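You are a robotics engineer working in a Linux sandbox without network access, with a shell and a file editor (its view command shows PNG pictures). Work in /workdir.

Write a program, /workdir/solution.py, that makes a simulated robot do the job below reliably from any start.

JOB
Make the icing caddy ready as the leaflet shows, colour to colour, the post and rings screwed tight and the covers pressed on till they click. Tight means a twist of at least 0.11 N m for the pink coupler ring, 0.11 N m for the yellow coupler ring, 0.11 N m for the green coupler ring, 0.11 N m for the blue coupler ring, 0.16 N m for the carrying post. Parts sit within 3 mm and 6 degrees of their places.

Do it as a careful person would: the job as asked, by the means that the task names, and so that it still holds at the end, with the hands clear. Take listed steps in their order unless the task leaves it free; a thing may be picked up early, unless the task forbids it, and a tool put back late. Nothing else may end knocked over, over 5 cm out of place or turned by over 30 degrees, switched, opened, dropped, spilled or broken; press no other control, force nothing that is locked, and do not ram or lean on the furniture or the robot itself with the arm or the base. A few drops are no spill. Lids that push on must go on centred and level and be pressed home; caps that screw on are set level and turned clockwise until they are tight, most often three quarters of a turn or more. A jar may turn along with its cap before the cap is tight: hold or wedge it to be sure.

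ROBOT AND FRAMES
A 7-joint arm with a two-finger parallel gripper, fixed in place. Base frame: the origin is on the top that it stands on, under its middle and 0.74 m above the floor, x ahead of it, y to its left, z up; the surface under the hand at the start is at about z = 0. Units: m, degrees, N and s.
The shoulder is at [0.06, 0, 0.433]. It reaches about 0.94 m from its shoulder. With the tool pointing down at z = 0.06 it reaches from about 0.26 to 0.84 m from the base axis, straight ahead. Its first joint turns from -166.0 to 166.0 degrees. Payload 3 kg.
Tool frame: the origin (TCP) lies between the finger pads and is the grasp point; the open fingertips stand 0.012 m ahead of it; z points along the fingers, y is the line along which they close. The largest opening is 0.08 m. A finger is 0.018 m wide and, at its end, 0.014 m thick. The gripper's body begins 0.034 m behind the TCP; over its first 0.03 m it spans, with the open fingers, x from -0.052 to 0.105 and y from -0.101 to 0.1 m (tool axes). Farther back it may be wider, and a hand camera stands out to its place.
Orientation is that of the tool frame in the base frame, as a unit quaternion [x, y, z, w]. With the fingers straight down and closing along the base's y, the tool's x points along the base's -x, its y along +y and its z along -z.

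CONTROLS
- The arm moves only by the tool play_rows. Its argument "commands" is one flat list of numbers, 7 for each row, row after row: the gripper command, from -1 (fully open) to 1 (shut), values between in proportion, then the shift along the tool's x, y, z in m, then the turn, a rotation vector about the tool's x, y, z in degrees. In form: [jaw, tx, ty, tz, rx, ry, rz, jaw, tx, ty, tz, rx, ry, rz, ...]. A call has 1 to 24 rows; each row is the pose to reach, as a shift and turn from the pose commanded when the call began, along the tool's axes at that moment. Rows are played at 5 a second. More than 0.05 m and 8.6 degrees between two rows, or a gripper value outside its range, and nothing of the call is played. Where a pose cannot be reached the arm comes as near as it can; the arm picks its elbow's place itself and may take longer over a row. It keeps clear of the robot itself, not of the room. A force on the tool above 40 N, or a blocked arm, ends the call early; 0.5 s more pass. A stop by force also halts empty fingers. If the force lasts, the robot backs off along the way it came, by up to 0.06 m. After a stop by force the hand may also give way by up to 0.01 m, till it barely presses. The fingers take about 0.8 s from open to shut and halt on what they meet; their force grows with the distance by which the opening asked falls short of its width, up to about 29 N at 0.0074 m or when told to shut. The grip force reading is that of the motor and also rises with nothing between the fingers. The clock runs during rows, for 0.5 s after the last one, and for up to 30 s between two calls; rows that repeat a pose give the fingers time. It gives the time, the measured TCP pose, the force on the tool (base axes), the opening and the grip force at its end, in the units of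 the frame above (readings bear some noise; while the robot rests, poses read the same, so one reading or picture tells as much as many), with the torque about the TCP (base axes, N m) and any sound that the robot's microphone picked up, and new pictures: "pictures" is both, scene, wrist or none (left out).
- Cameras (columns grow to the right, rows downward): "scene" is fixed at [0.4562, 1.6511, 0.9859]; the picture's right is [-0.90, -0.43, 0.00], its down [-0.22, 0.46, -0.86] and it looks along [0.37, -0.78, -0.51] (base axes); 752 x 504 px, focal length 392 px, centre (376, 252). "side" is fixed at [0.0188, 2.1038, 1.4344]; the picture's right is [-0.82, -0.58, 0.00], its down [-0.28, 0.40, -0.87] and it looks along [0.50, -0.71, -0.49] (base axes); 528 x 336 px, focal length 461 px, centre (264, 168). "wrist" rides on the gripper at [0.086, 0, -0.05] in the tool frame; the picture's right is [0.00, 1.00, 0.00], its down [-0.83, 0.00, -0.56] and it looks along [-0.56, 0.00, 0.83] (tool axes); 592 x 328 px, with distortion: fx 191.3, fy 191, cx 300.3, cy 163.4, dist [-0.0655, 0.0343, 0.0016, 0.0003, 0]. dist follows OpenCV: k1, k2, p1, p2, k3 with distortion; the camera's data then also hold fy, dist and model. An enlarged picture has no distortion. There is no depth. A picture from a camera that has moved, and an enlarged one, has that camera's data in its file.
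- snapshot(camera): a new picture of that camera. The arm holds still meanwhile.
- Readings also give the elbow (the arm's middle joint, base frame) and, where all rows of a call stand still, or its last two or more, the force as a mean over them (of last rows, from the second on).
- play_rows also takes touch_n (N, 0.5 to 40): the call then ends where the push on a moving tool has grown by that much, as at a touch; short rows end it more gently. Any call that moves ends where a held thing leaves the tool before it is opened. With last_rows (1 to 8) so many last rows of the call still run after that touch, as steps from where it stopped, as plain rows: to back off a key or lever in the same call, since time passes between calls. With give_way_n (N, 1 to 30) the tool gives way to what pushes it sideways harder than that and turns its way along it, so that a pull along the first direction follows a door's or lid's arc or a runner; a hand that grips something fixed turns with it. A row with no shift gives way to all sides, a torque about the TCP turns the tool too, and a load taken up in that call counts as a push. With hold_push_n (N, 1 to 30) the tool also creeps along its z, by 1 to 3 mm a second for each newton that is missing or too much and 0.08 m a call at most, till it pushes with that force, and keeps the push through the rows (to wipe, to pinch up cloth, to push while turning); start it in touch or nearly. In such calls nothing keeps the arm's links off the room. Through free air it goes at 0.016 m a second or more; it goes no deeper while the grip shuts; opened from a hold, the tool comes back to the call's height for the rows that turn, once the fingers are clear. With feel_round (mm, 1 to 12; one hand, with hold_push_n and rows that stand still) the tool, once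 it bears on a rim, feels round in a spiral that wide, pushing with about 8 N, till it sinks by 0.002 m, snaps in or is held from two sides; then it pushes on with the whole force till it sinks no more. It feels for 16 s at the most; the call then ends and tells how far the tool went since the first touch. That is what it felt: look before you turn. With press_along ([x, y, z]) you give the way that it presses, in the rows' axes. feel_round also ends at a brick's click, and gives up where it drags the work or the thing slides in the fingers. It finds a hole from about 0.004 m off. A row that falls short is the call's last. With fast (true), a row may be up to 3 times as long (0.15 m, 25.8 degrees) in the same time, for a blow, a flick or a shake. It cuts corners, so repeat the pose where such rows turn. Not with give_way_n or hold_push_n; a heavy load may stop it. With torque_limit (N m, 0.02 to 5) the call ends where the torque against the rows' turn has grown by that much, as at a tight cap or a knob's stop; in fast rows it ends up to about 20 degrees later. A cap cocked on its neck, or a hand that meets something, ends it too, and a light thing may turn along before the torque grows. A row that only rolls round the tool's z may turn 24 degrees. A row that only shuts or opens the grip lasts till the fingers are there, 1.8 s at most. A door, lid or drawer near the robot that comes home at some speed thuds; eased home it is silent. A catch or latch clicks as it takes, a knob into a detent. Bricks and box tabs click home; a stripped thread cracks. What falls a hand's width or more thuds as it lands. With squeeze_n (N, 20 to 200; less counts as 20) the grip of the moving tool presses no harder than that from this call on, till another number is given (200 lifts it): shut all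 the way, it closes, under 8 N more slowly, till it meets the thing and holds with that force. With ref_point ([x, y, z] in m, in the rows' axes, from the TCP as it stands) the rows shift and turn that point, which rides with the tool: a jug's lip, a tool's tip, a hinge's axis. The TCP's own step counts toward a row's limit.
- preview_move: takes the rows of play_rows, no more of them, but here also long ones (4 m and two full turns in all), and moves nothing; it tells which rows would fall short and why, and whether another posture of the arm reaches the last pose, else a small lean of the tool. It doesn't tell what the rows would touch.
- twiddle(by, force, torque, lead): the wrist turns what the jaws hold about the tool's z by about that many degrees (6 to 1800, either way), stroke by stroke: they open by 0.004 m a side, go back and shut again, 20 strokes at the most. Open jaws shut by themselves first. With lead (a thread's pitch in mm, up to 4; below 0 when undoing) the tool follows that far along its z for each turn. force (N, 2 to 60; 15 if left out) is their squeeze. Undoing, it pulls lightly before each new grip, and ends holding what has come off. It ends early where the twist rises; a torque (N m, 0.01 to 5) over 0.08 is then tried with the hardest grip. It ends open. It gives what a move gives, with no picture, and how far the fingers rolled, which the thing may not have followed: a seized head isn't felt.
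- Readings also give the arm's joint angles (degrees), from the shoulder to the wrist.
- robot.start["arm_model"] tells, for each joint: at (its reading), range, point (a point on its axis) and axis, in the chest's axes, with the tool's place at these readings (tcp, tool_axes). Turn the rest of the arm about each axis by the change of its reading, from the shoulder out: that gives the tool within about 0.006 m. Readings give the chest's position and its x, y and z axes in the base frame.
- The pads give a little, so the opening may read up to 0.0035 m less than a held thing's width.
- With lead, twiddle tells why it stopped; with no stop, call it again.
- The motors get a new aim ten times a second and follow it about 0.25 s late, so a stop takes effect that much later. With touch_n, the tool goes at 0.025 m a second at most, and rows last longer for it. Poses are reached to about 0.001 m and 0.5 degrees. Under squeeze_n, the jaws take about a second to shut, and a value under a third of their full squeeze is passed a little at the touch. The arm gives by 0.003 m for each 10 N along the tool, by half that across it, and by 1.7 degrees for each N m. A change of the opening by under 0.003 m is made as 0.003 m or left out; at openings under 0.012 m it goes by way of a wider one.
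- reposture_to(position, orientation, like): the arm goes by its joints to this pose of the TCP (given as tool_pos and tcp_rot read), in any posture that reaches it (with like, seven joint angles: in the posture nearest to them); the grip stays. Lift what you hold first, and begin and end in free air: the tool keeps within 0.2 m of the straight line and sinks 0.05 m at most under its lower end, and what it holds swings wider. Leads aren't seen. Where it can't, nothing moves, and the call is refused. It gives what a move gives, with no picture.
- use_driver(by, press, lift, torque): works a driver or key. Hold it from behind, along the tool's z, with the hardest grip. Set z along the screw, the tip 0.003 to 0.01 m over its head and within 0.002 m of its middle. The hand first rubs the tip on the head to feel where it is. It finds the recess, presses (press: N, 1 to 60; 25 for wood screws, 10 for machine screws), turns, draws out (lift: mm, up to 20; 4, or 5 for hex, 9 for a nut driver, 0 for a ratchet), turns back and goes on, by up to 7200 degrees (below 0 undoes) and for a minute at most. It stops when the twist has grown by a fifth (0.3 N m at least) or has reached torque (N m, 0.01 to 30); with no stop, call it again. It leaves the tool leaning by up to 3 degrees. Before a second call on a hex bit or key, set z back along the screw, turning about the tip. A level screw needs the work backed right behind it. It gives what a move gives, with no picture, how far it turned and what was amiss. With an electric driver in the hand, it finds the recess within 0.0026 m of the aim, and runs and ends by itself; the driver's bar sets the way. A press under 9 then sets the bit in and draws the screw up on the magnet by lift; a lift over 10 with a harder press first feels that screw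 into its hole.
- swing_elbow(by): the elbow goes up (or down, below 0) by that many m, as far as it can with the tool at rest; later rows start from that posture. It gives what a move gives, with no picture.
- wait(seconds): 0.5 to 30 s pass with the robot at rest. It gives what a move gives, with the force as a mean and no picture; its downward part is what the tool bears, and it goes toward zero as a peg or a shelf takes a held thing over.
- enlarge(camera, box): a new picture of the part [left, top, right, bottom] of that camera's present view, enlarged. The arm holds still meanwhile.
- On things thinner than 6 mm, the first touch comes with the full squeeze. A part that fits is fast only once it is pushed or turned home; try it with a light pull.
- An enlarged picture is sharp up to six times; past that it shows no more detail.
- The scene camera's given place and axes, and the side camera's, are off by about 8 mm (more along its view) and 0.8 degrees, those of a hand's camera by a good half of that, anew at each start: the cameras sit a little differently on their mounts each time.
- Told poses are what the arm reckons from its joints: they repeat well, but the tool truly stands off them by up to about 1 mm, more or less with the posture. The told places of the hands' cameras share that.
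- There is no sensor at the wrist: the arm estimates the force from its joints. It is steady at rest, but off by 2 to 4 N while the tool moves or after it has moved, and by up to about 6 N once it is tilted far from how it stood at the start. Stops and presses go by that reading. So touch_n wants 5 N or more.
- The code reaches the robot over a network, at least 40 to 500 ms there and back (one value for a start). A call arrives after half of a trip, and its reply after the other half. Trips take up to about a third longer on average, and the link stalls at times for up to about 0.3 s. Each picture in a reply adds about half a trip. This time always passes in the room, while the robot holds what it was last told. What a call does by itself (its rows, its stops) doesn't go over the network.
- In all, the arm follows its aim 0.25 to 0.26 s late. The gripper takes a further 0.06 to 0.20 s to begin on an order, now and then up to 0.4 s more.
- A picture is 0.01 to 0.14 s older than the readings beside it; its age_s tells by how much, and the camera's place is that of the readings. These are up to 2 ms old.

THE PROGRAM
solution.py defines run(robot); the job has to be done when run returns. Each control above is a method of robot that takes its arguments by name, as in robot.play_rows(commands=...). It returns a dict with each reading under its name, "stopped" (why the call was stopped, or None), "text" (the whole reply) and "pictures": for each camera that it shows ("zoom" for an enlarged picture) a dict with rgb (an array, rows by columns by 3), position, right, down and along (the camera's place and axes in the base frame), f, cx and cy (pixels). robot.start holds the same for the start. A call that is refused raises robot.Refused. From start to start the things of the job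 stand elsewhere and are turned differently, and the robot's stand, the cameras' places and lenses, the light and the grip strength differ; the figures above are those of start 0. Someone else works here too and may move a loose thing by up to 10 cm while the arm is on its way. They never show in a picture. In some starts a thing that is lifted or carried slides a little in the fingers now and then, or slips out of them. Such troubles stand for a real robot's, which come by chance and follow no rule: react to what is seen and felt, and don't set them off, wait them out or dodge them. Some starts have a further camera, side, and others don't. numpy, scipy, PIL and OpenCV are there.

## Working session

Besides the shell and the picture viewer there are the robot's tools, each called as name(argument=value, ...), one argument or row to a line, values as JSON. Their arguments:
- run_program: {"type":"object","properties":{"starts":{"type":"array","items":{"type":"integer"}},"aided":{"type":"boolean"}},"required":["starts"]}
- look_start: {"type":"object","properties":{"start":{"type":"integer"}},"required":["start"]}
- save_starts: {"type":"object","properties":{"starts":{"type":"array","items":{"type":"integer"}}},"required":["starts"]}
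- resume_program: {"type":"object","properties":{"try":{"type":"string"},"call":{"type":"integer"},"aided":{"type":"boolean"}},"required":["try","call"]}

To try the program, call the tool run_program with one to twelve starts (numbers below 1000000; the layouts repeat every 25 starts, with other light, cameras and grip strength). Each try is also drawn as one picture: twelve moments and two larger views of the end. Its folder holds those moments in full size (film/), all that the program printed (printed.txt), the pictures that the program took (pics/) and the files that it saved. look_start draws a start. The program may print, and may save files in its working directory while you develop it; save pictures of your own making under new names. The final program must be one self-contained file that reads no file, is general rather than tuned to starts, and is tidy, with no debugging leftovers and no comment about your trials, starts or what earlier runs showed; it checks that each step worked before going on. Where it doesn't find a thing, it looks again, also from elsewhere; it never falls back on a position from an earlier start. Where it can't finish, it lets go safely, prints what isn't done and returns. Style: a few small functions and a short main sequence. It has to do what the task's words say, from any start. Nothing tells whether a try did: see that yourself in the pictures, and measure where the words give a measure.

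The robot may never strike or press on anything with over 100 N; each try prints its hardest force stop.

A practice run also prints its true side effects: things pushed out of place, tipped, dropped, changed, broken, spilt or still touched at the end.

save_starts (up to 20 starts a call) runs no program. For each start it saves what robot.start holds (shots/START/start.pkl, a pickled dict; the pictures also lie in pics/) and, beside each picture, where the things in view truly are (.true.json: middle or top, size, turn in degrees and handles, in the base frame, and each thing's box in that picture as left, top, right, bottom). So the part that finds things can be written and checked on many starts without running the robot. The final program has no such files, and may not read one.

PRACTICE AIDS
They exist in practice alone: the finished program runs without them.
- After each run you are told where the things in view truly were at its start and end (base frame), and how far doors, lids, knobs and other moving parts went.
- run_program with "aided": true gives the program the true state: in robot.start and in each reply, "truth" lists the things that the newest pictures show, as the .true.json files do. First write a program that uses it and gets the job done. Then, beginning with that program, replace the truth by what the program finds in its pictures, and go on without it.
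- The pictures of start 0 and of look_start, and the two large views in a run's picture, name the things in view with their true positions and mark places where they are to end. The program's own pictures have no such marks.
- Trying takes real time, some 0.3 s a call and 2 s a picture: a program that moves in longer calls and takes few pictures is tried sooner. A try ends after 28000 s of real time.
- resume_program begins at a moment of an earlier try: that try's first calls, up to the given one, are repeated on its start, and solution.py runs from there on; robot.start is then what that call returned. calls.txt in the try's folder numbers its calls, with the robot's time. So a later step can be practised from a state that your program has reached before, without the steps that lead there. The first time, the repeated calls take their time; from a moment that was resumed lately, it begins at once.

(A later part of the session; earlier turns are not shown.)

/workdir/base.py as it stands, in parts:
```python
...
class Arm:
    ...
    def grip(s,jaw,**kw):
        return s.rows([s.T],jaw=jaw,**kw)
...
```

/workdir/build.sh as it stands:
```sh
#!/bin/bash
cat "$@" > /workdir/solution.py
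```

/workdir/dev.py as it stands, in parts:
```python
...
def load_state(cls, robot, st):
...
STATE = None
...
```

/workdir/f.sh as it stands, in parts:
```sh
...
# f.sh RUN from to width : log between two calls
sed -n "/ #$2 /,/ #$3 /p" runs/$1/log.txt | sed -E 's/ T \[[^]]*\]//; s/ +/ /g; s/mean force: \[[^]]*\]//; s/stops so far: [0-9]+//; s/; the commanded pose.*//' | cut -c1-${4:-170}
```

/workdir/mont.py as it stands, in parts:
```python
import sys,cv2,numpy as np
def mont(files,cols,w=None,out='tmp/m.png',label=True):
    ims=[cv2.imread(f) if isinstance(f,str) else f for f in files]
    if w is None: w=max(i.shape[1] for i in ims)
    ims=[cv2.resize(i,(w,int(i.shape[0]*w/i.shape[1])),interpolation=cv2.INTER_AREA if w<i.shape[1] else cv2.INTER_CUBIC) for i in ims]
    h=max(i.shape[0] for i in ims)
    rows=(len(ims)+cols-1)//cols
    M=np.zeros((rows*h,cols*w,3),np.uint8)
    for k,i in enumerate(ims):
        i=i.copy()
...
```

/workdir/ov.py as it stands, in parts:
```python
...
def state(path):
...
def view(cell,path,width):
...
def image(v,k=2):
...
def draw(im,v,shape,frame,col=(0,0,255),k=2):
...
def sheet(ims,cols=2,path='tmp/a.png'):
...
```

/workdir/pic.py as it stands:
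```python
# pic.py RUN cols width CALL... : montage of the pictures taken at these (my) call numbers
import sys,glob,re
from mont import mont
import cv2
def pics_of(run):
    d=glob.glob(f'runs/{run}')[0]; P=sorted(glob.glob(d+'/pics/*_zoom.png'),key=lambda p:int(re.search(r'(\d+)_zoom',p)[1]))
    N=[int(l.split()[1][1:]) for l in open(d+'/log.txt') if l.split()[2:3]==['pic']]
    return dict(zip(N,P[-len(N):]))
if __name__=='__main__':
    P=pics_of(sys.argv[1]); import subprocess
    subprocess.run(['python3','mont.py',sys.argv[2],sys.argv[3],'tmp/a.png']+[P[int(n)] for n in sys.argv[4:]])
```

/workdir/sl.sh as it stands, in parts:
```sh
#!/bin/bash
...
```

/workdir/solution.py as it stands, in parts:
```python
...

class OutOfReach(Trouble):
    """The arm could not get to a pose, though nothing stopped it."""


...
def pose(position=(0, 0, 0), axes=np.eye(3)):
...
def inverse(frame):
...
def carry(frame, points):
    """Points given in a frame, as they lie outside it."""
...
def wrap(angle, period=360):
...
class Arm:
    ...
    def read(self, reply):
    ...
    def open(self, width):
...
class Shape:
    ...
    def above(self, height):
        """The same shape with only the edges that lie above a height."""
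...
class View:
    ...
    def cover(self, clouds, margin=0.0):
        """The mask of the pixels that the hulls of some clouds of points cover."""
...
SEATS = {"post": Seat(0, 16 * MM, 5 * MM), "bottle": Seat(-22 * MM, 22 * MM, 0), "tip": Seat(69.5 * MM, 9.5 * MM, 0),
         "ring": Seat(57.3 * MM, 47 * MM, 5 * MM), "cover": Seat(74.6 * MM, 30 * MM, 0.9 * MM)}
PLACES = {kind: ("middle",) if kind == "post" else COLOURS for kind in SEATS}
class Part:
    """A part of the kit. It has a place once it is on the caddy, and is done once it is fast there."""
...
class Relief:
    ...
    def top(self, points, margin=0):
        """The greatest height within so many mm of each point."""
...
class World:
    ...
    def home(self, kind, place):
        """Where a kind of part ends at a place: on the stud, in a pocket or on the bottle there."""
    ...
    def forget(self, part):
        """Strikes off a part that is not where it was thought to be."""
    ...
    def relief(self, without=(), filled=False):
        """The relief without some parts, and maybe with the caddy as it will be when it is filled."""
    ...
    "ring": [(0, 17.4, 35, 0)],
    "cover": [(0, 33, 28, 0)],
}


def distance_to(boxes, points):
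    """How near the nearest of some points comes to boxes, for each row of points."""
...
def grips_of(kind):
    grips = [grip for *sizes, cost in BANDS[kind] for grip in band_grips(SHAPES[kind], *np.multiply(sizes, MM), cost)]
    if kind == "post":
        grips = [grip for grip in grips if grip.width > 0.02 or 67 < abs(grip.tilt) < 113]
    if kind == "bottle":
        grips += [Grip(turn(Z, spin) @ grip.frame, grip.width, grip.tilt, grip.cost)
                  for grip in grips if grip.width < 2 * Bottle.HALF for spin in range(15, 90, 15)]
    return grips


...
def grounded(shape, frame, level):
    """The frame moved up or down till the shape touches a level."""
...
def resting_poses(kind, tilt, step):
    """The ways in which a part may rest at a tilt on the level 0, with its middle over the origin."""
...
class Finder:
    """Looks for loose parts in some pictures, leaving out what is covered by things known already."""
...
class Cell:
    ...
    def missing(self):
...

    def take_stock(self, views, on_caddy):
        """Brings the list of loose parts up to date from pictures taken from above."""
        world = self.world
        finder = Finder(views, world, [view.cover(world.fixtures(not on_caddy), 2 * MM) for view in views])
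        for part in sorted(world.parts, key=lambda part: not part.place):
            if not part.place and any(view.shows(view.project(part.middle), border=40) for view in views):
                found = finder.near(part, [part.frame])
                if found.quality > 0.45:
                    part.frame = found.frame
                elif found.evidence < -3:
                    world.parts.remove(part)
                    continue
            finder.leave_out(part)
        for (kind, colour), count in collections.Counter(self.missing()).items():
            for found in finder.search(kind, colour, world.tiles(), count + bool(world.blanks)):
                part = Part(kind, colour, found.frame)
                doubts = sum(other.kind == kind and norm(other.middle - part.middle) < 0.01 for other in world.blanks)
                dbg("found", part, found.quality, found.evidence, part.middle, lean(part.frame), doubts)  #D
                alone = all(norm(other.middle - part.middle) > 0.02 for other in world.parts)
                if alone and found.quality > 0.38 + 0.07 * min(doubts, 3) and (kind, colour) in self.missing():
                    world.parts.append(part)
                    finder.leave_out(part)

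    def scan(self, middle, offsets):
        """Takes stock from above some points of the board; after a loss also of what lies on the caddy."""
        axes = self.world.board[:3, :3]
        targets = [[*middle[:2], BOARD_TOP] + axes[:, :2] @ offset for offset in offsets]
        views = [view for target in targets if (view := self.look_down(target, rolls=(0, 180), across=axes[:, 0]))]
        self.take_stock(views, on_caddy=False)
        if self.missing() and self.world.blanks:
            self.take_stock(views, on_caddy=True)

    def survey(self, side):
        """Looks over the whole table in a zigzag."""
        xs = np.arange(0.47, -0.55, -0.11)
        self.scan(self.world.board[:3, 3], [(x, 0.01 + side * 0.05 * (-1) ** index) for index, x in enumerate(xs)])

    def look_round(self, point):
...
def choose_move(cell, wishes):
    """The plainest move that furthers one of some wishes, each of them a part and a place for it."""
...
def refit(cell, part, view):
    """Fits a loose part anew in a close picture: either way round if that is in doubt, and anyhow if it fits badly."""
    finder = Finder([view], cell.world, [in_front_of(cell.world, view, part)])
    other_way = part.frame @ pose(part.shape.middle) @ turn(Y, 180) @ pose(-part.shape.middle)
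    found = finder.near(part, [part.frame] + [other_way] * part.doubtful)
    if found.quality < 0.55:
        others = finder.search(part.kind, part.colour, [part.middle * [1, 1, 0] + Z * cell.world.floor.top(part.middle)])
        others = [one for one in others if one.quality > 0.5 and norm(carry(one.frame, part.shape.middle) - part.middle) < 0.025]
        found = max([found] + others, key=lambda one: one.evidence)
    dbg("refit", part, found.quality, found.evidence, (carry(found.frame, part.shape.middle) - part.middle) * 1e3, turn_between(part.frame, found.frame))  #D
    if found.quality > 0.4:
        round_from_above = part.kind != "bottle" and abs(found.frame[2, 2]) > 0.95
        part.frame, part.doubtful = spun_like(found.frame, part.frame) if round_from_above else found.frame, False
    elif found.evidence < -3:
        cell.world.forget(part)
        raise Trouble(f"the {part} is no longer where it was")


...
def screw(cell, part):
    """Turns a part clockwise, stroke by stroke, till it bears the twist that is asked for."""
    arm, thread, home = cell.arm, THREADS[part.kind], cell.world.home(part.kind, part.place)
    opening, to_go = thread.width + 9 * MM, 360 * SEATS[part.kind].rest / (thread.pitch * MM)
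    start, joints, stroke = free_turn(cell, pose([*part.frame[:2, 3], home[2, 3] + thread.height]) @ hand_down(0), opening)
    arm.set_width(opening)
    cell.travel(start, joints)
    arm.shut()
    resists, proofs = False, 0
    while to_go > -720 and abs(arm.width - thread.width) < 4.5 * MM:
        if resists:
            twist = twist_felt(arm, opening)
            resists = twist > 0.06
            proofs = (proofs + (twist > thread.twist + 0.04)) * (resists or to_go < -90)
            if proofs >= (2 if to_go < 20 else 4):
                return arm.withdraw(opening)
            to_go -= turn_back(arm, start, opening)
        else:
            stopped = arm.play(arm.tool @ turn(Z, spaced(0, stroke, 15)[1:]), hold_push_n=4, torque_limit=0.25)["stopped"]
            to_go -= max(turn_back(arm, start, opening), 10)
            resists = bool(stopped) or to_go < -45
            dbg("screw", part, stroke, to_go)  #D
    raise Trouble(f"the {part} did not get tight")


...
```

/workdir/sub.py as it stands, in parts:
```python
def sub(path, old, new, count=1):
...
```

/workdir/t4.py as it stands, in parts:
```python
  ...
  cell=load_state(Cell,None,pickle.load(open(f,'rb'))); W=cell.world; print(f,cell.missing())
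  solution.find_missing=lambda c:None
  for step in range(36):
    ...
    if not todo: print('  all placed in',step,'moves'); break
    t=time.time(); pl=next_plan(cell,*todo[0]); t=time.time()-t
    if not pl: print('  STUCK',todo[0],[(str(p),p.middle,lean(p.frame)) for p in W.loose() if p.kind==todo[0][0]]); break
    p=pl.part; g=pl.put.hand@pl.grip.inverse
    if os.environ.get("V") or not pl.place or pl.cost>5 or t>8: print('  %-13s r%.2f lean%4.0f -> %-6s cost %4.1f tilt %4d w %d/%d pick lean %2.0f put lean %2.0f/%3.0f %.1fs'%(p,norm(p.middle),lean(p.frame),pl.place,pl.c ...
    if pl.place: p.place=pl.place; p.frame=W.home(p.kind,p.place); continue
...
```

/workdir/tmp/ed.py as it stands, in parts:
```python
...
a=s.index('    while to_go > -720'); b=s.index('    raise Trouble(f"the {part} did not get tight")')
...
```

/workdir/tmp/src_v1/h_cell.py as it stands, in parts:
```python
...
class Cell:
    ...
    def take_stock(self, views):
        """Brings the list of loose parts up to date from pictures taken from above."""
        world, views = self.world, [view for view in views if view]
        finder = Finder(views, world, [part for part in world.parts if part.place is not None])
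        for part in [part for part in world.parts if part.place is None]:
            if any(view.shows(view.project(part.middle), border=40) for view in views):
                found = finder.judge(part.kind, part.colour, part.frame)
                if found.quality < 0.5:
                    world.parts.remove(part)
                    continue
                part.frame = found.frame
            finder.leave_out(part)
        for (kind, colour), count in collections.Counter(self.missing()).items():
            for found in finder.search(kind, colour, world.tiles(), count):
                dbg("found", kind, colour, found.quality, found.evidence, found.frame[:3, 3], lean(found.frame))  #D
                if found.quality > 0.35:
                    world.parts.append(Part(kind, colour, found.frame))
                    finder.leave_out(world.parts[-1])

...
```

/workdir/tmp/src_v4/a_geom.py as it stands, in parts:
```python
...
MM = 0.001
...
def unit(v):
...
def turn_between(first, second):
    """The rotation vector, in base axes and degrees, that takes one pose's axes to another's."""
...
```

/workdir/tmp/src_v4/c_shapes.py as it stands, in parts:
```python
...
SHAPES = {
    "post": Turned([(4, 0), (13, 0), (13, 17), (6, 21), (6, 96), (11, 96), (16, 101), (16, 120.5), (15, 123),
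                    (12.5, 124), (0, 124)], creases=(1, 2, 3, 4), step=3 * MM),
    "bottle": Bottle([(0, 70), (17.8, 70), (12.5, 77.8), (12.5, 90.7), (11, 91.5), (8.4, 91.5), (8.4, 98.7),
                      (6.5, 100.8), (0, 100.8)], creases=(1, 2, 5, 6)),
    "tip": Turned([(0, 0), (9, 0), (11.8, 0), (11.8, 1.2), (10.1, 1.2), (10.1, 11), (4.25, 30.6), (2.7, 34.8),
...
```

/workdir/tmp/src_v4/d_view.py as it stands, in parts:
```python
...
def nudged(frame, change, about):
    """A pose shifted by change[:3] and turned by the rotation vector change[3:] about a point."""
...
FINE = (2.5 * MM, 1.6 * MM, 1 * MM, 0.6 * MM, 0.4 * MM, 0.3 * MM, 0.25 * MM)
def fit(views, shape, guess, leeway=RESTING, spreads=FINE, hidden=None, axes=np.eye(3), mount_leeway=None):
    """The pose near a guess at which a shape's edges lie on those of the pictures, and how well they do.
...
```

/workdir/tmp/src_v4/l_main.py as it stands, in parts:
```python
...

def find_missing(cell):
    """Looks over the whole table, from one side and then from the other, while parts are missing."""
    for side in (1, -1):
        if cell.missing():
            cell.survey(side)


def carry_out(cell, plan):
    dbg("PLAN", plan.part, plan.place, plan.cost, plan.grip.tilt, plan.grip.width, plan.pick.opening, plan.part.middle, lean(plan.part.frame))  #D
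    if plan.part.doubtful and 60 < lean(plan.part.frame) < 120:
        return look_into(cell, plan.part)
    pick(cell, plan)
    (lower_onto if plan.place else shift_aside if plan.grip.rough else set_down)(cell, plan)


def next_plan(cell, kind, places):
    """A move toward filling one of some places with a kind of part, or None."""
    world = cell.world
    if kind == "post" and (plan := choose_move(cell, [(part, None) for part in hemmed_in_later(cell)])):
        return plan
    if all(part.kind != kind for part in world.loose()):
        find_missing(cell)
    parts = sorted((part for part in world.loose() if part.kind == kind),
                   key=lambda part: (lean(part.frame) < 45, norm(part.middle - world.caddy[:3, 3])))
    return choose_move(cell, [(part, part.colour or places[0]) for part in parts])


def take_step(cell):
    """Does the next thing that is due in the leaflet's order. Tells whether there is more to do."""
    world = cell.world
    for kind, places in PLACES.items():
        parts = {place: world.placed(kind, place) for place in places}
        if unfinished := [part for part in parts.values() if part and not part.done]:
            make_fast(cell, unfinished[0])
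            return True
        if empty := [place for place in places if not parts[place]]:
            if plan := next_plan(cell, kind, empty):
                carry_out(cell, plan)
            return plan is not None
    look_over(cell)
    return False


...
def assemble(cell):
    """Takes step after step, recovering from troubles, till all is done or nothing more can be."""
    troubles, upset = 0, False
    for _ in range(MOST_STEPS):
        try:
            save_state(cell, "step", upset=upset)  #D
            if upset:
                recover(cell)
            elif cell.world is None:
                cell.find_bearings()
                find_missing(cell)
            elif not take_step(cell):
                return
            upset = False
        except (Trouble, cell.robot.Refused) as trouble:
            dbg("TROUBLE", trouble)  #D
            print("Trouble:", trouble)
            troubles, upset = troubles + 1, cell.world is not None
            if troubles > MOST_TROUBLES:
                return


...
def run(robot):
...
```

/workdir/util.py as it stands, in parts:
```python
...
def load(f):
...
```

View /workdir/tmp/a.png

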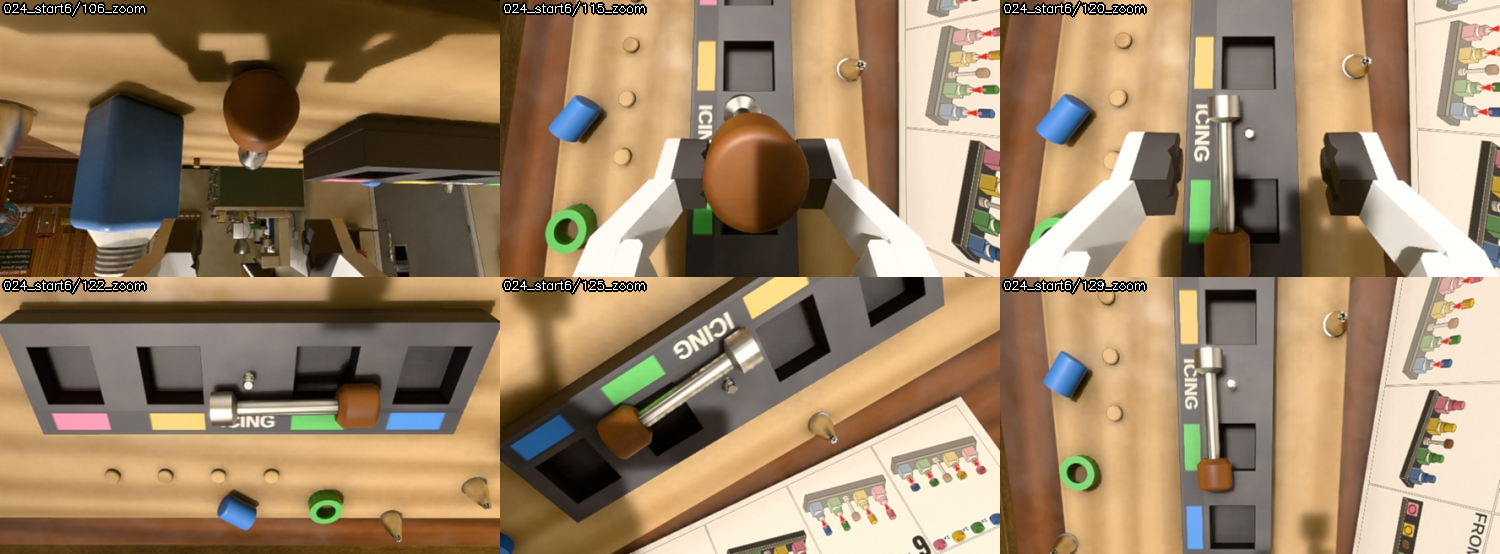

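```bash
cd /workdir; grep -n "PLAN post" -A6 runs/024_start6/log.txt | grep -E "PLAN|refit" | cut -c1-150; sed -n 1,175p src/c_shapes.py | grep -n "post" ; cat > tmp/x.py <<'EOF'
import sys; sys.path.insert(0,'.')
from ov import *; import solution; from pic import pics_of
solution.dbg=print
cell=state('runs/024_start6/state_0096.pkl'); P=pics_of('024_start6'); v=view(cell,P[93],0.0311)
S=SHAPES['post']; exp=v.tool@cell.plan.grip.inverse; got=v.tool@cell.grip
ims=[]
for f in (exp,got):
    im=image(v,1.5 and 2); draw(im,v,S,f); ims.append(im[:,300:900])
across=v.tool[:3,1]; down = unit(np.cross(across, np.cross(across, Z))); axes=np.column_stack([np.cross(across, down), across, down])
for slide in (0,4,8,12):
  for sw in (-12,0,12):
    g=nudged(exp,np.append(slide*MM*down,sw*across),v.tool[:3,3]); f=fit([v],S,g,(1.5*MM,MM,4*MM,.5,8,.5),FINE,None,axes)
    print(slide,sw,'q%.2f ev%.1f n%d'%(f.quality,f.evidence,len(f.matches)),(f.frame-exp)[:3,3]*1e3,turn_between(exp,f.frame))
    if (slide,sw)==(0,0): im=image(v); draw(im,v,S,f.frame); ims.append(im[:,300:900])
sheet(ims,3)
EOF
python3 tmp/x.py
```

```text
121:   289 PLAN post middle 3.68 -45 0.032 0.044 [0.61 0.48 0.03] 88.3
127-   302 refit post 0.731 35.8 [-3.75 -0.76 -0.01] [ 0.    0.   -0.56]
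137:    "post": Turned([(4, 0), (13, 0), (13, 17), (6, 21), (6, 96), (11, 96), (16, 101), (16, 120.5), (15, 123),
0 -12 q0.29 ev0.1 n18 [-23.31   0.01   3.85] [-0.01 11.87  0.01]
0 0 q0.39 ev-0.3 n25 [-3.36 -0.21  2.77] [0.01 2.18 0.  ]
0 12 q0.42 ev1.6 n88 [22.74  1.41  4.28] [  0.6  -12.06   0.05]
4 -12 q0.33 ev0.6 n19 [-23.33   0.35  -1.64] [-0.12 11.85  0.02]
4 0 q0.27 ev-4.0 n31 [-2.16  0.24 -3.27] [-0.13  1.54  0.01]
4 12 q0.35 ev-4.1 n89 [23.13  1.11  0.31] [  0.4  -12.22   0.03]
8 -12 q0.39 ev1.4 n21 [-23.61   0.24  -7.8 ] [-0.08 12.04  0.02]
8 0 q0.34 ev-1.6 n28 [-2.48  0.3  -9.27] [-0.1   1.73  0.01]
8 12 q0.32 ev-6.9 n91 [23.34  0.77 -2.28] [  0.23 -12.32   0.01]
12 -12 q0.46 ev2.7 n22 [-23.71   0.19 -11.33] [-0.06 12.14  0.02]
12 0 q0.33 ev-2.2 n33 [ -0.4    0.26 -13.58] [-0.07  0.77  0.  ]
12 12 q0.30 ev-9.5 n93 [23.71  0.38 -7.14] [  0.01 -12.48  -0.01]
```

View /workdir/tmp/a.png

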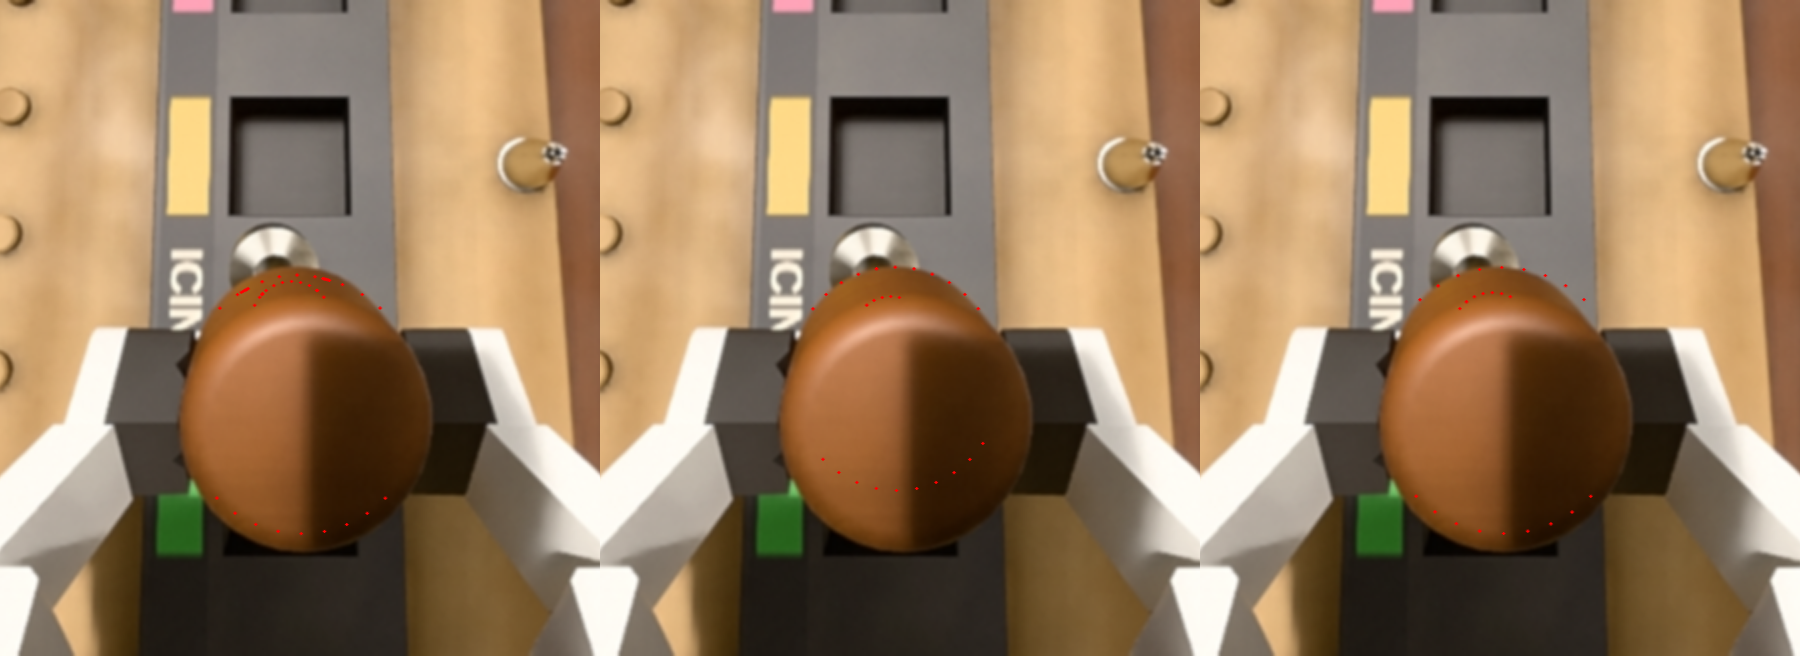

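```bash
cd /workdir; ./sl.sh 024_start1 | grep -v " twist" | sed -E 's/ F \[[^]]*\]//' | cut -c1-165 | head -60; grep -E "twist|screw|seated yellow ring" runs/024_start1/log.txt | awk '/yellow ring/{f=1} /green ring|blue ring|pink ring/{f=0} f{ if($2=="twist") printf "t%s ",$3; else if ($2=="screw") printf "s%s ",$NF; else printf "\n%s\n",$0}'
```

```text
== runs/024_start1
#41  127 PLAN pink ring None 1.01 0 0.035 0.047 [0.41 0.27 0.02] 0.00108
#54  189 PLAN pink cover None 3.05 75 0.028 0.04 [0.45 0.19 0.03] 90
#56  203 PLAN pink cover None 4.09 67.5 0.028 0.04 [0.45 0.19 0.03] 89.6
#71  241 PLAN post None 7.74 105 0.032 0.044 [0.86 0.05 0.03] 88.3
#83  276 grip post 0.628 19.4 [-0.65 -0.03 -5.14] [2.99 5.06 0.26]
#158  552 touch [-0.47 -0.36 -2.59] [0.5, 0.2, 2.7]
  570 #166 play 24r j1.00 [-157.7 -145.4 -81.4] [ -8.1 -8.3 111.1] -> t414.3 [808.8 42.5 128.7] w0.0 q [ 2 57 2 77 -2 41 -127] stopped in row 11: the held thing left
#166  570 TROUBLE the arm was stopped on its way (stopped in row 11: the held thing left the tool; the commanded 
#173  581 found yellow bottle 0.233 -73.9 [0.82 0.04 0.04] 90 0
#187  622 PLAN tip None 3.54 112 0.0202 0.0322 [0.62 0.49 0.01] 107
#197  644 grip tip 0.458 3.38 [-0.69 -0.33 1.23] [ 2.18 -1.27 -0.03]
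#200  652 PLAN tip None 7.55 67.5 0.0202 0.0322 [0.15 0.56 0.01] 107
  667 #208 play 24r j1.00 [ 76.3 -522.8 -163.1] [-31.6 -63.3 -16.4] -> t499.4 [459.5 484. 119.9] w0.0 q [ 33 51 10 91 32 61 -45] stopped in row 15: the held thing le
#208  667 TROUBLE the arm was stopped on its way (stopped in row 15: the held thing left the tool; the commanded 
#215  680 found tip 0 0 [0.21 0.43 0.02] 107 0
  784 #251 play 24r j1.00 [-42.3 93.1 -60.6] [ 0.1 -0.1 114.3] -> t593.0 [520.3 434.5 87. ] w0.0 q [ 57 48 -13 104 20 31 -87] stopped in row 21: the held thing left 
#251  784 TROUBLE the arm was stopped on its way (stopped in row 21: the held thing left the tool; the commanded 
#258  795 found tip 0.474 2.26 [0.39 0.5 0.03] 0.00016 0
#273  844 PLAN yellow cover None 3.65 -90 0.028 0.04 [0.43 0.47 0.03] 90
#275  851 PLAN yellow cover None 2.99 -90 0.028 0.04 [0.43 0.47 0.03] 90
#290  893 PLAN tip None 3.32 105 0.0202 0.0322 [0.4 0.5 0.02] 107
#294  903 refit tip 0.411 1.76 [-1.62 1.03 0. ] [ 0. -0. 0.84]
  912 #298 play 15r j1.00 [-25.7 -82.4 -31.9] [ 2.3 -0.2 -54.7] -> t694.7 [447. 497.3 53.9] w0.0 q [ 46 52 6 101 -12 29 -37] stopped in row 9: the held thing left th
#298  912 TROUBLE the arm was stopped on its way (stopped in row 9: the held thing left the tool; the commanded p
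#305  925 found tip 0 -11.2 [0.3 0.27 0.02] 107 0
#305  925 PLAN tip None 7.1 -120 0.0202 0.0272 [0.43 0.46 0.02] 107
#317  955 PLAN tip None 8.37 67.5 0.0202 0.0322 [0.48 0.49 0.02] 107
#533  1791 TROUBLE the yellow ring did not get tight
#750  2519 TROUBLE the yellow ring did not get tight
#984  3272 grip pink cover 0.818 35.1 [ 0.72 -0.73 -3.13] [5.23 5.31 0.05]
real time 3310

  1271 seated yellow ring 0.69 33.7 [-0.54  0.21  5.2 ] 0.346
s637 s555 s472 s390 s307 s225 s143 s60.1 s16.5 t0.1 t0.01 s-43.2 t0.03 s-77.8 t0.02 s-113 t0.04 s-148 t0.08 t0.05 s-208 t0 s-242 t0.08 t-0.03 s-302 t0.01 s-337 t-0.02 s-372 t0.05 s-407 t0.02 s-442 t0.04 s-476 t0.02 s-512 t0.14 t0.03 s-572 t0.04 s-607 t0.09 t0.03 s-666 t0.04 s-702 t0.04 
  1803 seated yellow ring 0.663 27.9 [-0.88 -0.21  1.8 ] 1.65
s710 t0.04 s675 t0.02 s641 t0.05 s606 t0.02 s571 t0.01 s536 t0.01 s501 t0.03 s467 t0.02 s432 t0.04 s397 t0.06 t0.01 s337 t0.03 s302 t0.01 s267 t0.07 t0.05 s207 t0.01 s172 t0.01 s138 t0 s103 t0.03 s67.9 t0.03 s33.1 t0.02 s-1.75 t0.03 s-36.2 t0.01 s-71.1 t0.02 s-106 t0.03 s-141 t0.06 s-175 t0.01 s-210 t0.02 s-245 t0.04 s-280 t0.02 s-315 t0.01 s-350 t-0.01 s-384 t0.03 s-419 t0.01 s-454 t0.03 s-489 t0.02 s-524 t0.02 s-559 t0.04 s-594 t0.02 s-629 t0.03 s-664 t0.03 s-699 t0.06 
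  2530 seated yellow ring 0.668 29 [-0.2   0.45  0.01] 1.22
s710 t0.4 t0.48 t0.62 t0.5 
  2583 seated yellow ring 0.515 10 [ 0.03 -0.14 -0.24] 0.465
```

```bash
cd /workdir; g() { sed -n "/ #$1 /,/ #$2 /p" runs/024_start1/log.txt | sed -E 's/ q \[[^]]*\]//; s/ +/ /g; s/mean force: \[[^]]*\]//; s/stops so far: [0-9]+//; s/; the commanded pose.*//' | cut -c1-$3; }; g 440 447 300; echo; g 161 166 150;  echo; g 203 208 150; echo; g 246 251 150; echo; g 293 298 150
```

```text
 1435 #440 play 2r j-0.10 [0. 0. 0.] [-0. 0. -0.] -> t1011.9 [581.7 195.3 124.9] F [1.1, 0.8, 0.5] T [-0.08, 0.15, -0.01] w43.7 
 1435 twist 0.03
 1439 #441 play 7r j1.00 [-0.1 0.7 -0.2] [ -0.1 0.1 -24.6] -> t1014.4 [582.7 196.5 125.7] F [-0.8, 0.2, 0.1] T [-0.03, -0.12, -0.05] w33.5 
 1442 #442 play 6r j1.00 [0. 0. 0.] [ 0. -0. 82.5] {'hold_push_n': 4, 'torque_limit': 0.25} -> t1015.2 [583.3 195.8 125.3] F [0.4, -1.3, 0.0] T [-0.12, -0.1, -0.03] w34.3 stopped in row 2: the torque grew by the amount asked
 1448 #443 play 6r j1.00 [1.2 0. 0.2] [-0. -0.1 -1.9] -> t1018.1 [581.6 196.3 125.6] F [0.1, 0.2, -0.1] T [0.0, -0.04, 0.0] w34.3 
 1448 screw yellow ring 82.5 -77.8
 1453 #444 play 6r j1.00 [0. 0. 0.] [ 0. 0. 25.] -> t1019.9 [581.5 195.8 125.5] F [-0.2, 0.3, 1.0] T [-0.11, -0.08, -0.02] w33.6 
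 1456 #445 play 2r j-0.10 [ 0. -0. 0.] [ 0. 0. -0.] -> t1021.3 [581.5 195.8 125.5] F [0.1, 1.2, 0.9] T [-0.1, -0.08, -0.04] w43.6 
 1456 twist 0.02
 1461 #446 play 7r j1.00 [-0.5 0.3 0.4] [ -0. -0. -25.] -> t1024.3 [582.4 196.1 125. ] F [0.0, -1.2, -0.3] T [-0.05, -0.06, -0.07] w33.5 
 1464 #447 play 6r j1.00 [0. 0. 0.] [ 0. -0. 82.5] {'hold_push_n': 4, 'torque_limit': 0.25} -> t1025.1 [582.8 195.5 124.7] F [-0.8, 0.5, 0.2] T [-0.26, -0.14, -0.07] w34.3 stopped in row 2: the torque grew by the amount asked

 560 #161 play 11r j0.07 [264.6 -28.1 0.1] [ 2. 8.6 -34.2] -> t406.5 [845.9 -30.1 158.8] F [-0.7, 1.1, 1.3] T [-0.12, -0.2, 0.03] w36.6 
 560 #162 pic
 560 refit yellow bottle 0.771 60.1 [-0.12 -0.49 0. ] [-0. -0.01 0.43]
 562 #163 play 3r j0.07 [-2.7 0.8 24.7] [-0.1 -0.1 -0.5] -> t408.2 [846.9 -30.6 134.4] F [1.2, 1.0, -0.1] T [-0.16, 0.14, 0.01] w36.6 
 563 #164 play 3r j0.07 [-4.3 0.3 30.1] [ 0.2 0.4 -0. ] {'touch_n': 9} -> t410.4 [846.4 -30.8 103.7] F [0.3, -0.2, 1.2] T [0.03, -0.06, 0.12] w36.6 
 566 #165 play 2r j1.00 [ 0. -0. 0.] [-0. -0. -0.] -> t411.6 [846.5 -30.8 103.9] F [0.6, 0.2, 1.3] T [0.02, -0.07, 0.07] w24.5 
 570 #166 play 24r j1.00 [-157.7 -145.4 -81.4] [ -8.1 -8.3 111.1] -> t414.3 [808.8 42.5 128.7] F [-0.1, -0.9, -0.7] T [0.09, -0.13, -0.05] w0.0 stoppe

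 658 #203 play 4r j0.20 [-48.8 -1.2 59.3] [ 0.3 -0.4 0.1] -> t490.7 [147.1 563.4 72.1] F [-0.8, 1.0, 0.4] T [0.03, -0.1, 0.08] w32.2 
 658 #204 pic
 658 refit tip 0.646 27.5 [0.35 1.41 0. ] [-0. 0. -0.53]
 659 #205 play 3r j0.20 [-17.4 0.9 19.3] [-0.3 0.2 0.3] -> t492.2 [146.9 564.7 45.5] F [-0.6, 0.7, -1.1] T [0.02, -0.08, 0.17] w32.2 
 661 #206 play 3r j0.20 [-18.8 0.1 22.6] [-0.3 0.2 0.3] {'touch_n': 9} -> t494.4 [146.7 565.2 16.1] F [-1.0, 0.0, 0.5] T [0.05, -0.14, 0.05] w32.2 
 662 #207 play 2r j1.00 [ 0. -0. 0.] [ 0. -0. -0.] -> t495.6 [146.7 565.3 16.1] F [-1.1, 0.2, 0.5] T [0.04, -0.16, 0.06] w19.1 
 667 #208 play 24r j1.00 [ 76.3 -522.8 -163.1] [-31.6 -63.3 -16.4] -> t499.4 [459.5 484. 119.9] F [-0.9, 2.4, 2.5] T [-0.3, -0.37, 0.12] w0.0 stopped 

 772 #246 play 4r j0.20 [-0.1 0.2 57.1] [ 0.2 0.3 -0.2] -> t583.5 [503.1 519.6 83.6] F [0.6, 0.5, 0.8] T [-0.1, -0.07, -0.03] w32.0 
 772 #247 pic
 772 refit tip 0.767 40 [-0.28 -0.51 0. ] [ 0. 0. -0.07]
 774 #248 play 3r j0.20 [-0.4 0.2 24.9] [ 0.3 -0.1 0.2] -> t584.9 [502.6 518.7 58.3] F [0.8, 1.5, 0.5] T [-0.22, -0.01, -0.06] w32.0 
 775 #249 play 3r j0.20 [ 0.5 -0. 29.6] [-0.2 -0.2 0.2] {'touch_n': 9} -> t587.1 [503.4 518.9 28.5] F [-0.4, 0.8, 1.4] T [-0.12, -0.1, 0.06] w32.0 
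 778 #250 play 2r j1.00 [0. 0. 0.] [ 0. -0. 0.] -> t588.3 [503.4 519. 28.5] F [-0.2, 0.7, 1.6] T [-0.12, -0.07, 0.07] w19.3 
 784 #251 play 24r j1.00 [-42.3 93.1 -60.6] [ 0.1 -0.1 114.3] -> t593.0 [520.3 434.5 87. ] F [-1.3, 0.3, 0.5] T [-0.11, -0.17, 0.0] w0.0 stopped in ro

 902 #293 play 4r j0.20 [-2.3 -0.5 58.9] [0.3 0.3 0.4] -> t686.7 [398.5 500.5 84.5] F [0.9, -0.1, 1.2] T [0.02, -0.04, 0.03] w32.6 
 902 #294 pic
 903 refit tip 0.411 1.76 [-1.62 1.03 0. ] [ 0. -0. 0.84]
 904 #295 play 3r j0.20 [-0.9 1.7 25.3] [-0.1 0. -1. ] -> t688.9 [397.6 501. 59.7] F [-0.5, 0.2, 1.3] T [0.0, -0.1, 0.03] w32.6 
 906 #296 play 3r j0.20 [-1. 0.7 30.5] [-0.1 0. -0. ] {'touch_n': 9} -> t691.1 [396.4 501.4 28.6] F [0.1, -0.2, 0.2] T [0.02, -0.16, 0.02] w32.6 
 908 #297 play 2r j1.00 [0. 0. 0.] [ 0. 0. -0.] -> t692.3 [396.4 501.5 28.7] F [0.0, 0.0, 0.4] T [0.01, -0.16, 0.01] w19.3 
 912 #298 play 15r j1.00 [-25.7 -82.4 -31.9] [ 2.3 -0.2 -54.7] -> t694.7 [447. 497.3 53.9] F [-0.9, 0.5, 0.2] T [-0.18, -0.26, -0.03] w0.0 stopped in 
```

```bash
cd /workdir; ./sl.sh 024_start3 | grep -v " twist" | sed -E 's/ F \[[^]]*\]//' | cut -c1-165 | head -30; grep -B3 "TROUBLE" runs/024_start3/log.txt | grep refit | cut -c1-120; grep -B3 "TROUBLE things" runs/024_start6/log.txt | grep refit | cut -c1-120; grep "found tip" runs/024_start3/log.txt | cut -c1-100
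```

```text
== runs/024_start3
#53  183 touch [0.49 0.29 7.33] [-0.2, -4.0, 1.1]
#55  191 felt again [ 0.09 1.29 -1.67]
#132  492 PLAN tip None 5.03 112 0.0202 0.0322 [0.51 0.56 0.01] 107
#135  498 refit tip 0.377 -3.75 [-0. 1.29 -0. ] [ 0. -0. 0.89]
#135  498 TROUBLE the tip is no longer where it was
#142  511 found tip 0 0 [0.21 0.38 0.01] 107 0
#142  512 PLAN tip None 6.72 -75 0.0202 0.0322 [0.51 0.55 0.02] 91.5
#146  521 TROUBLE things lie otherwise than was planned for
#153  533 PLAN tip None 6.39 -112 0.0202 0.0322 [0.51 0.56 0.01] 107
#165  563 PLAN tip None 6.74 -75 0.0202 0.0322 [0.57 0.11 0.02] 107
#174  587 grip tip 0.709 19.4 [ 0.11 0.61 -5.78] [-2.03 -1.35 0.04]
#328  1167 touch [1.01 0.13 5.96] [0.4, -2.5, 4.1]
#330  1175 felt again [0.01 0.23 7.36]
#331  1187 felt [ 1.41 -0.87 0.36]
#400  1538 seated yellow ring 0.491 6.55 [ 0.52 0.65 -0.86] 0.264
#400  1539 PLAN blue cover None 2.58 -90 0.028 0.04 [0.18 0.44 0.03] 90
#402  1547 PLAN blue cover None 2.28 -97.5 0.028 0.04 [0.18 0.44 0.03] 90
#437  1635 PLAN yellow cover None 2.28 90 0.028 0.04 [0.21 0.73 0.03] 90
#451  1674 grip yellow cover 0.779 31.5 [ 1.15 -0.06 -1.85] [-4.67 8.5 -0.02]
#463  1707 PLAN pink cover None 2.49 105 0.028 0.04 [0.25 0.76 0.03] 90
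#466  1717 PLAN pink cover None 2.5 105 0.028 0.04 [0.25 0.76 0.03] 90
#500  1804 PLAN green cover None 2.67 90 0.039 0.043 [0.48 0.6 0.01] 90
#503  1811 PLAN green cover None 8.91 112 0.028 0.04 [0.48 0.6 0.01] 90
#512  1831 grip green cover 0.732 23.2 [-0.9 -1.06 -2.97] [ 3.4 -5.95 -0.02]
real time 1908
   498 refit tip 0.377 -3.75 [-0.    1.29 -0.  ] [ 0.   -0.    0.89]
   521 refit tip 0.719 34.2 [  3.71   5.92 -13.78] [-10.92  11.16   7.4 ]
   168 refit green cover 0.593 12.3 [-0.19 -2.21  0.01] [  -0.    -0.  -179.5]
   123 found tip 0.752 121 [0.37 0.3  0.03] 0.00218 0
   123 found tip 0.749 79.1 [0.53 0.36 0.03] 0.00131 0
   123 found tip 0.721 73.9 [0.57 0.23 0.03] 0.00116 0
   123 found tip 0.579 28.8 [0.51 0.56 0.01] 107 0
   511 found tip 0.52 45.5 [0.51 0.55 0.02] 91.5 0
   511 found tip 0 0 [0.21 0.38 0.01] 107 0
```

```bash
cd /workdir; python3 - <<'EOF'
from pic import pics_of
import subprocess
A=pics_of('024_start3'); B=pics_of('024_start1')
subprocess.run(['python3','mont.py','3','520','tmp/a.png',A[135],A[146],A[174],B[197],B[294],A[326]])
EOF
```

```text
(no output)
```

View /workdir/tmp/a.png

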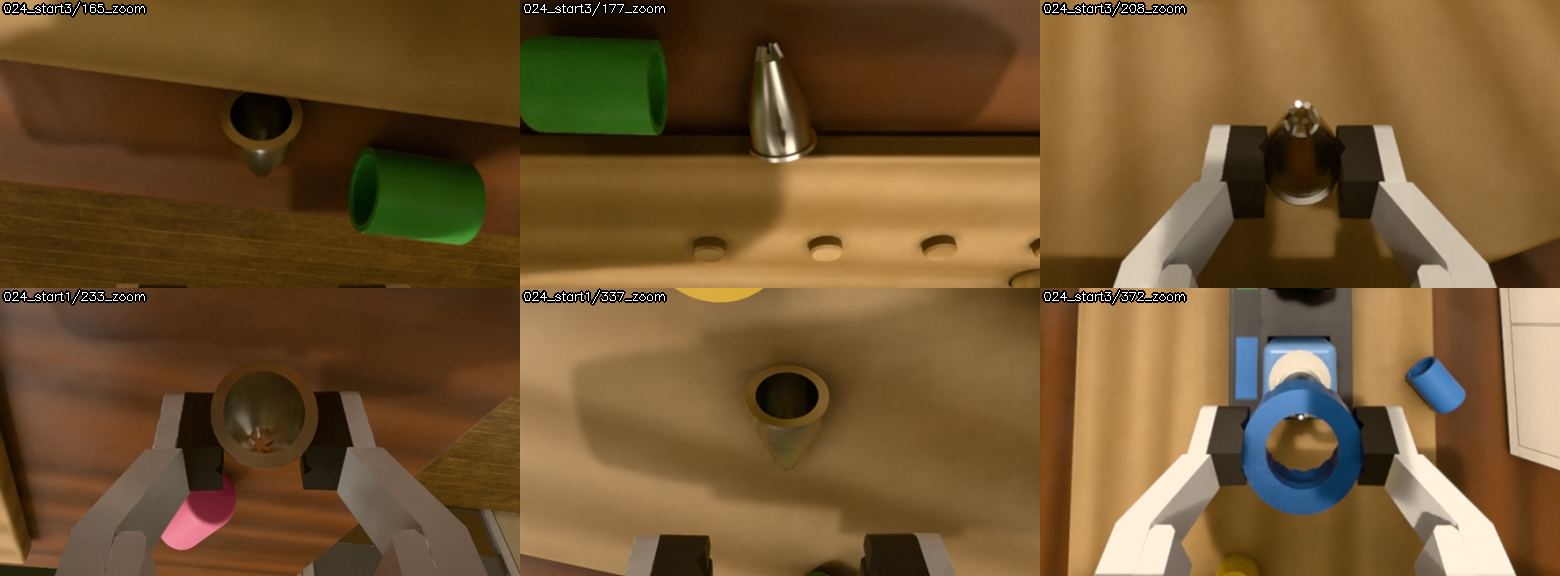

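```bash
cd /workdir; cat > tmp/ed.py <<'EOF'
from sub import sub
# end-on views
sub('f_plan','''    if kind == "post":
        grips = [grip for grip in grips if grip.width > 0.02 or 67 < abs(grip.tilt) < 113]
''','''    for grip in grips:
        grip.cost += END_ON[kind] * max(0, 1 - abs(wrap(grip.tilt + 60, 180)) / 35)
    if kind == "post":
        grips = [grip for grip in grips if (not -85 < grip.tilt < -35 if grip.width > 0.02 else 67 < abs(grip.tilt) < 113)]
''')
sub('f_plan','''    "cover": [(0, 33, 28, 0)],
}
''','''    "cover": [(0, 33, 28, 0)],
}
# What it costs if the camera sees a part only from its end, as it does in a grip tilted by -60 or 120.
END_ON = {"post": 3, "bottle": 3, "tip": 2, "ring": 0, "cover": 0.5}
''')
sub('j_hand','if found.quality > 0.4:\n        round','if found.quality > 0.35:\n        round')
# searching
sub('h_cell','''    def take_stock(self, views, on_caddy):
        """Brings the list of loose parts up to date from pictures taken from above."""
        world = self.world
        finder = Finder(views, world, [view.cover(world.fixtures(not on_caddy), 2 * MM) for view in views])
''','''    def take_stock(self, views, eager):
        """Brings the list of loose parts up to date from pictures taken from above; if eager, faint finds count too."""
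        world = self.world
        fixtures = world.fixtures(whole_caddy=not (eager or world.blanks))
        finder = Finder(views, world, [view.cover(fixtures, 2 * MM) for view in views])
''')
sub('h_cell','''                if alone and found.quality > 0.38 + 0.07 * min(doubts, 3) and (kind, colour) in self.missing():''','''                plain = found.quality > 0.38 + 0.07 * min(doubts, 3) and (eager or found.evidence > 15)
                if alone and plain and (kind, colour) in self.missing():''')
sub('h_cell','''    def scan(self, middle, offsets):
        """Takes stock from above some points of the board; after a loss also of what lies on the caddy."""''','''    def scan(self, middle, offsets, eager=False):
        """Takes stock from above some points of the board."""''')
sub('h_cell','''        self.take_stock(views, on_caddy=False)
        if self.missing() and self.world.blanks:
            self.take_stock(views, on_caddy=True)
''','''        self.take_stock(views, eager)
''')
sub('h_cell','''    def survey(self, side):
        """Looks over the whole table in a zigzag."""
        xs = np.arange(0.47, -0.55, -0.11)
        self.scan(self.world.board[:3, 3], [(x, 0.01 + side * 0.05 * (-1) ** index) for index, x in enumerate(xs)])
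''','''    def find_missing(self):
        """While parts are missing, looks over the whole table in a zigzag, and then in the opposite one."""
        for side in (1, -1):
            if self.missing():
                zigzag = [(0.47 - 0.11 * index, 0.01 + side * 0.05 * (-1) ** index) for index in range(10)]
                self.scan(self.world.board[:3, 3], zigzag, eager=side < 0)
''')
s=open('src/l_main.py').read()
a=s.index('def find_missing'); b=s.index('def carry_out')
s=(s[:a]+s[b:]).replace('find_missing(cell)','cell.find_missing()')
open('src/l_main.py','w').write(s)
sub('l_main','''    """A move toward filling one of some places with a kind of part, or None."""''','''    """A move toward filling one of some places with a kind of part."""''')
sub('l_main','''    return choose_move(cell, [(part, part.colour or places[0]) for part in parts])
''','''    if plan := choose_move(cell, [(part, part.colour or places[0]) for part in parts]):
        return plan
    for part in parts:
        world.forget(part)
    raise DeadEnd(f"no {kind} was found that the hand can take")
''')
sub('l_main','''            if plan := next_plan(cell, kind, empty):
                carry_out(cell, plan)
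            return plan is not None
''','''            carry_out(cell, next_plan(cell, kind, empty))
            return True
''')
sub('l_main','troubles, upset = troubles + 1, cell.world is not None','troubles, upset = troubles + (10 if isinstance(trouble, DeadEnd) else 1), cell.world is not None')
sub('l_main','150, 30','200, 35')
sub('a_geom','''class OutOfReach(Trouble):''','''class DeadEnd(Trouble):
    """No way to go on was found."""


class OutOfReach(Trouble):''')
# screwing
sub('k_seat','360 * SEATS[part.kind].rest / (thread.pitch * MM)','360 * (part.frame - home)[2, 3] / (thread.pitch * MM)')
sub('k_seat','resists, proofs = False, 0','resists, proofs, limit = False, 0, 0.28')
sub('k_seat','''            resists = twist > 0.06
''','''            resists = twist > 0.06
            limit = min(1, limit + 0.1 * (not resists))
''')
sub('k_seat','torque_limit=0.25','torque_limit=limit')
EOF
python3 tmp/ed.py; sed -i 's/solution.find_missing=lambda c:None/cell.find_missing=lambda:None/' t4.py
python3 - <<'EOF'
s=open('/workdir/t4.py').read()
s=s.replace("t=time.time(); pl=next_plan(cell,*todo[0]); t=time.time()-t","t=time.time()\n    try: pl=next_plan(cell,*todo[0])\n    except DeadEnd: pl=None; W.parts+=W.blanks\n    t=time.time()-t")
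open('/workdir/t4.py','w').write(s)
EOF
./build.sh src/[a-z]_*.py dev.py
cat > t10.py <<'EOF'
# random drop places: how often is there no plan? t10.py N STATE...
import time,sys,pickle,solution,os
from solution import *
solution.dbg=lambda *a:None
N=int(sys.argv[1]); KINDS=os.environ.get('K','tip,ring,cover').split(',')
for f in sys.argv[2:]:
  cell=load_state(Cell,None,pickle.load(open(f,'rb'))); W=cell.world; rng=np.random.default_rng(1); out=[]; t=time.time()
  for i in range(N):
    kind=KINDS[i%len(KINDS)]; W.parts=[]
    for k in PLACES:
        if k==kind: break
        for pl in PLACES[k]:
            p=Part(k,pl if k not in('post','tip') else None,W.home(k,pl)); p.place=pl; p.done=True; W.parts.append(p)
    tilt={'tip':107,'cover':90,'ring':rng.choice([0,180,90]),'bottle':90}[kind]
    while True:
        xy=[rng.uniform(-.2,.2),rng.uniform(-.11,.12),0]
        fr=W.board@pose(xy)@resting_poses(kind,tilt,15)[rng.integers(24)]
        sk=carry(fr,SHAPES[kind].skin); tops=W.relief().top(sk)
        if np.ptp(tops)<1e-3 and tops.max()<.05: break
    p=Part(kind,None if kind=='tip' else 'pink',grounded(SHAPES[kind],fr,tops.max())); W.parts.append(p)
    pl=choose_move(cell,[(p,'pink')])
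    if not pl or pl.part is not p: out.append(f"{kind}{tilt}@{xy[0]:.2f},{xy[1]:.3f}"+('*' if pl else ''))
  print(f,'robot',carry(inverse(W.board),np.zeros(3))[:2].round(2),len(out),'of',N,out,'%.0fs'%(time.time()-t),flush=True)
EOF
(timeout 500 python3 t10.py 45 tmp/st{1,5,9}.pkl > tmp/o1 2>&1 & timeout 500 python3 t10.py 45 tmp/st{3,6,7}.pkl > tmp/o2 2>&1; wait); cut -c1-400 tmp/o1 tmp/o2
```

```text
tmp/st1.pkl robot [0.22 0.55] 7 of 45 ['ring180@0.01,-0.083', 'ring180@-0.03,-0.086', 'ring180@0.01,-0.076', 'tip107@0.10,-0.008', 'ring180@-0.05,0.065', 'ring180@0.04,-0.102', 'ring180@-0.02,0.083'] 32s
tmp/st5.pkl robot [0.16 0.55] 7 of 45 ['ring180@0.01,-0.083', 'ring180@-0.03,-0.086', 'ring180@0.01,-0.076', 'tip107@0.10,-0.008', 'ring180@-0.05,0.065', 'ring180@0.04,-0.102', 'ring180@-0.02,0.083'] 29s
tmp/st9.pkl robot [0.22 0.55] 11 of 45 ['cover90@-0.07,0.071', 'ring180@0.01,-0.083', 'tip107@0.00,0.063', 'ring180@-0.03,-0.086', 'ring180@0.01,-0.076', 'tip107@0.19,0.034', 'tip107@0.10,-0.008', 'ring180@-0.05,0.065', 'cover90@0.04,0.088', 'ring180@0.04,-0.102', 'ring180@-0.02,0.083'] 27s
tmp/st3.pkl robot [-0.04  0.55] 10 of 45 ['ring180@0.01,-0.083', 'tip107@0.00,0.063', 'ring180@-0.03,-0.086', 'ring180@0.01,-0.076', 'tip107@0.19,0.034', 'tip107@0.10,-0.008', 'ring180@-0.05,0.065', 'tip107@-0.16,0.060', 'ring180@0.04,-0.102', 'ring180@-0.02,0.083'] 32s
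tmp/st6.pkl robot [0.37 0.5 ] 10 of 45 ['ring180@0.01,-0.083', 'tip107@0.00,0.063', 'ring180@-0.03,-0.086', 'cover90@0.05,0.076', 'ring180@0.01,-0.076', 'tip107@0.10,-0.008', 'ring180@-0.05,0.065', 'cover90@0.04,0.088', 'ring180@0.04,-0.102', 'ring180@-0.02,0.083'] 27s
tmp/st7.pkl robot [0.27 0.55] 7 of 45 ['ring180@0.01,-0.083', 'ring180@-0.03,-0.086', 'ring180@0.01,-0.076', 'tip107@0.10,-0.008', 'ring180@-0.05,0.065', 'ring180@0.04,-0.102', 'ring180@-0.02,0.083'] 28s
```

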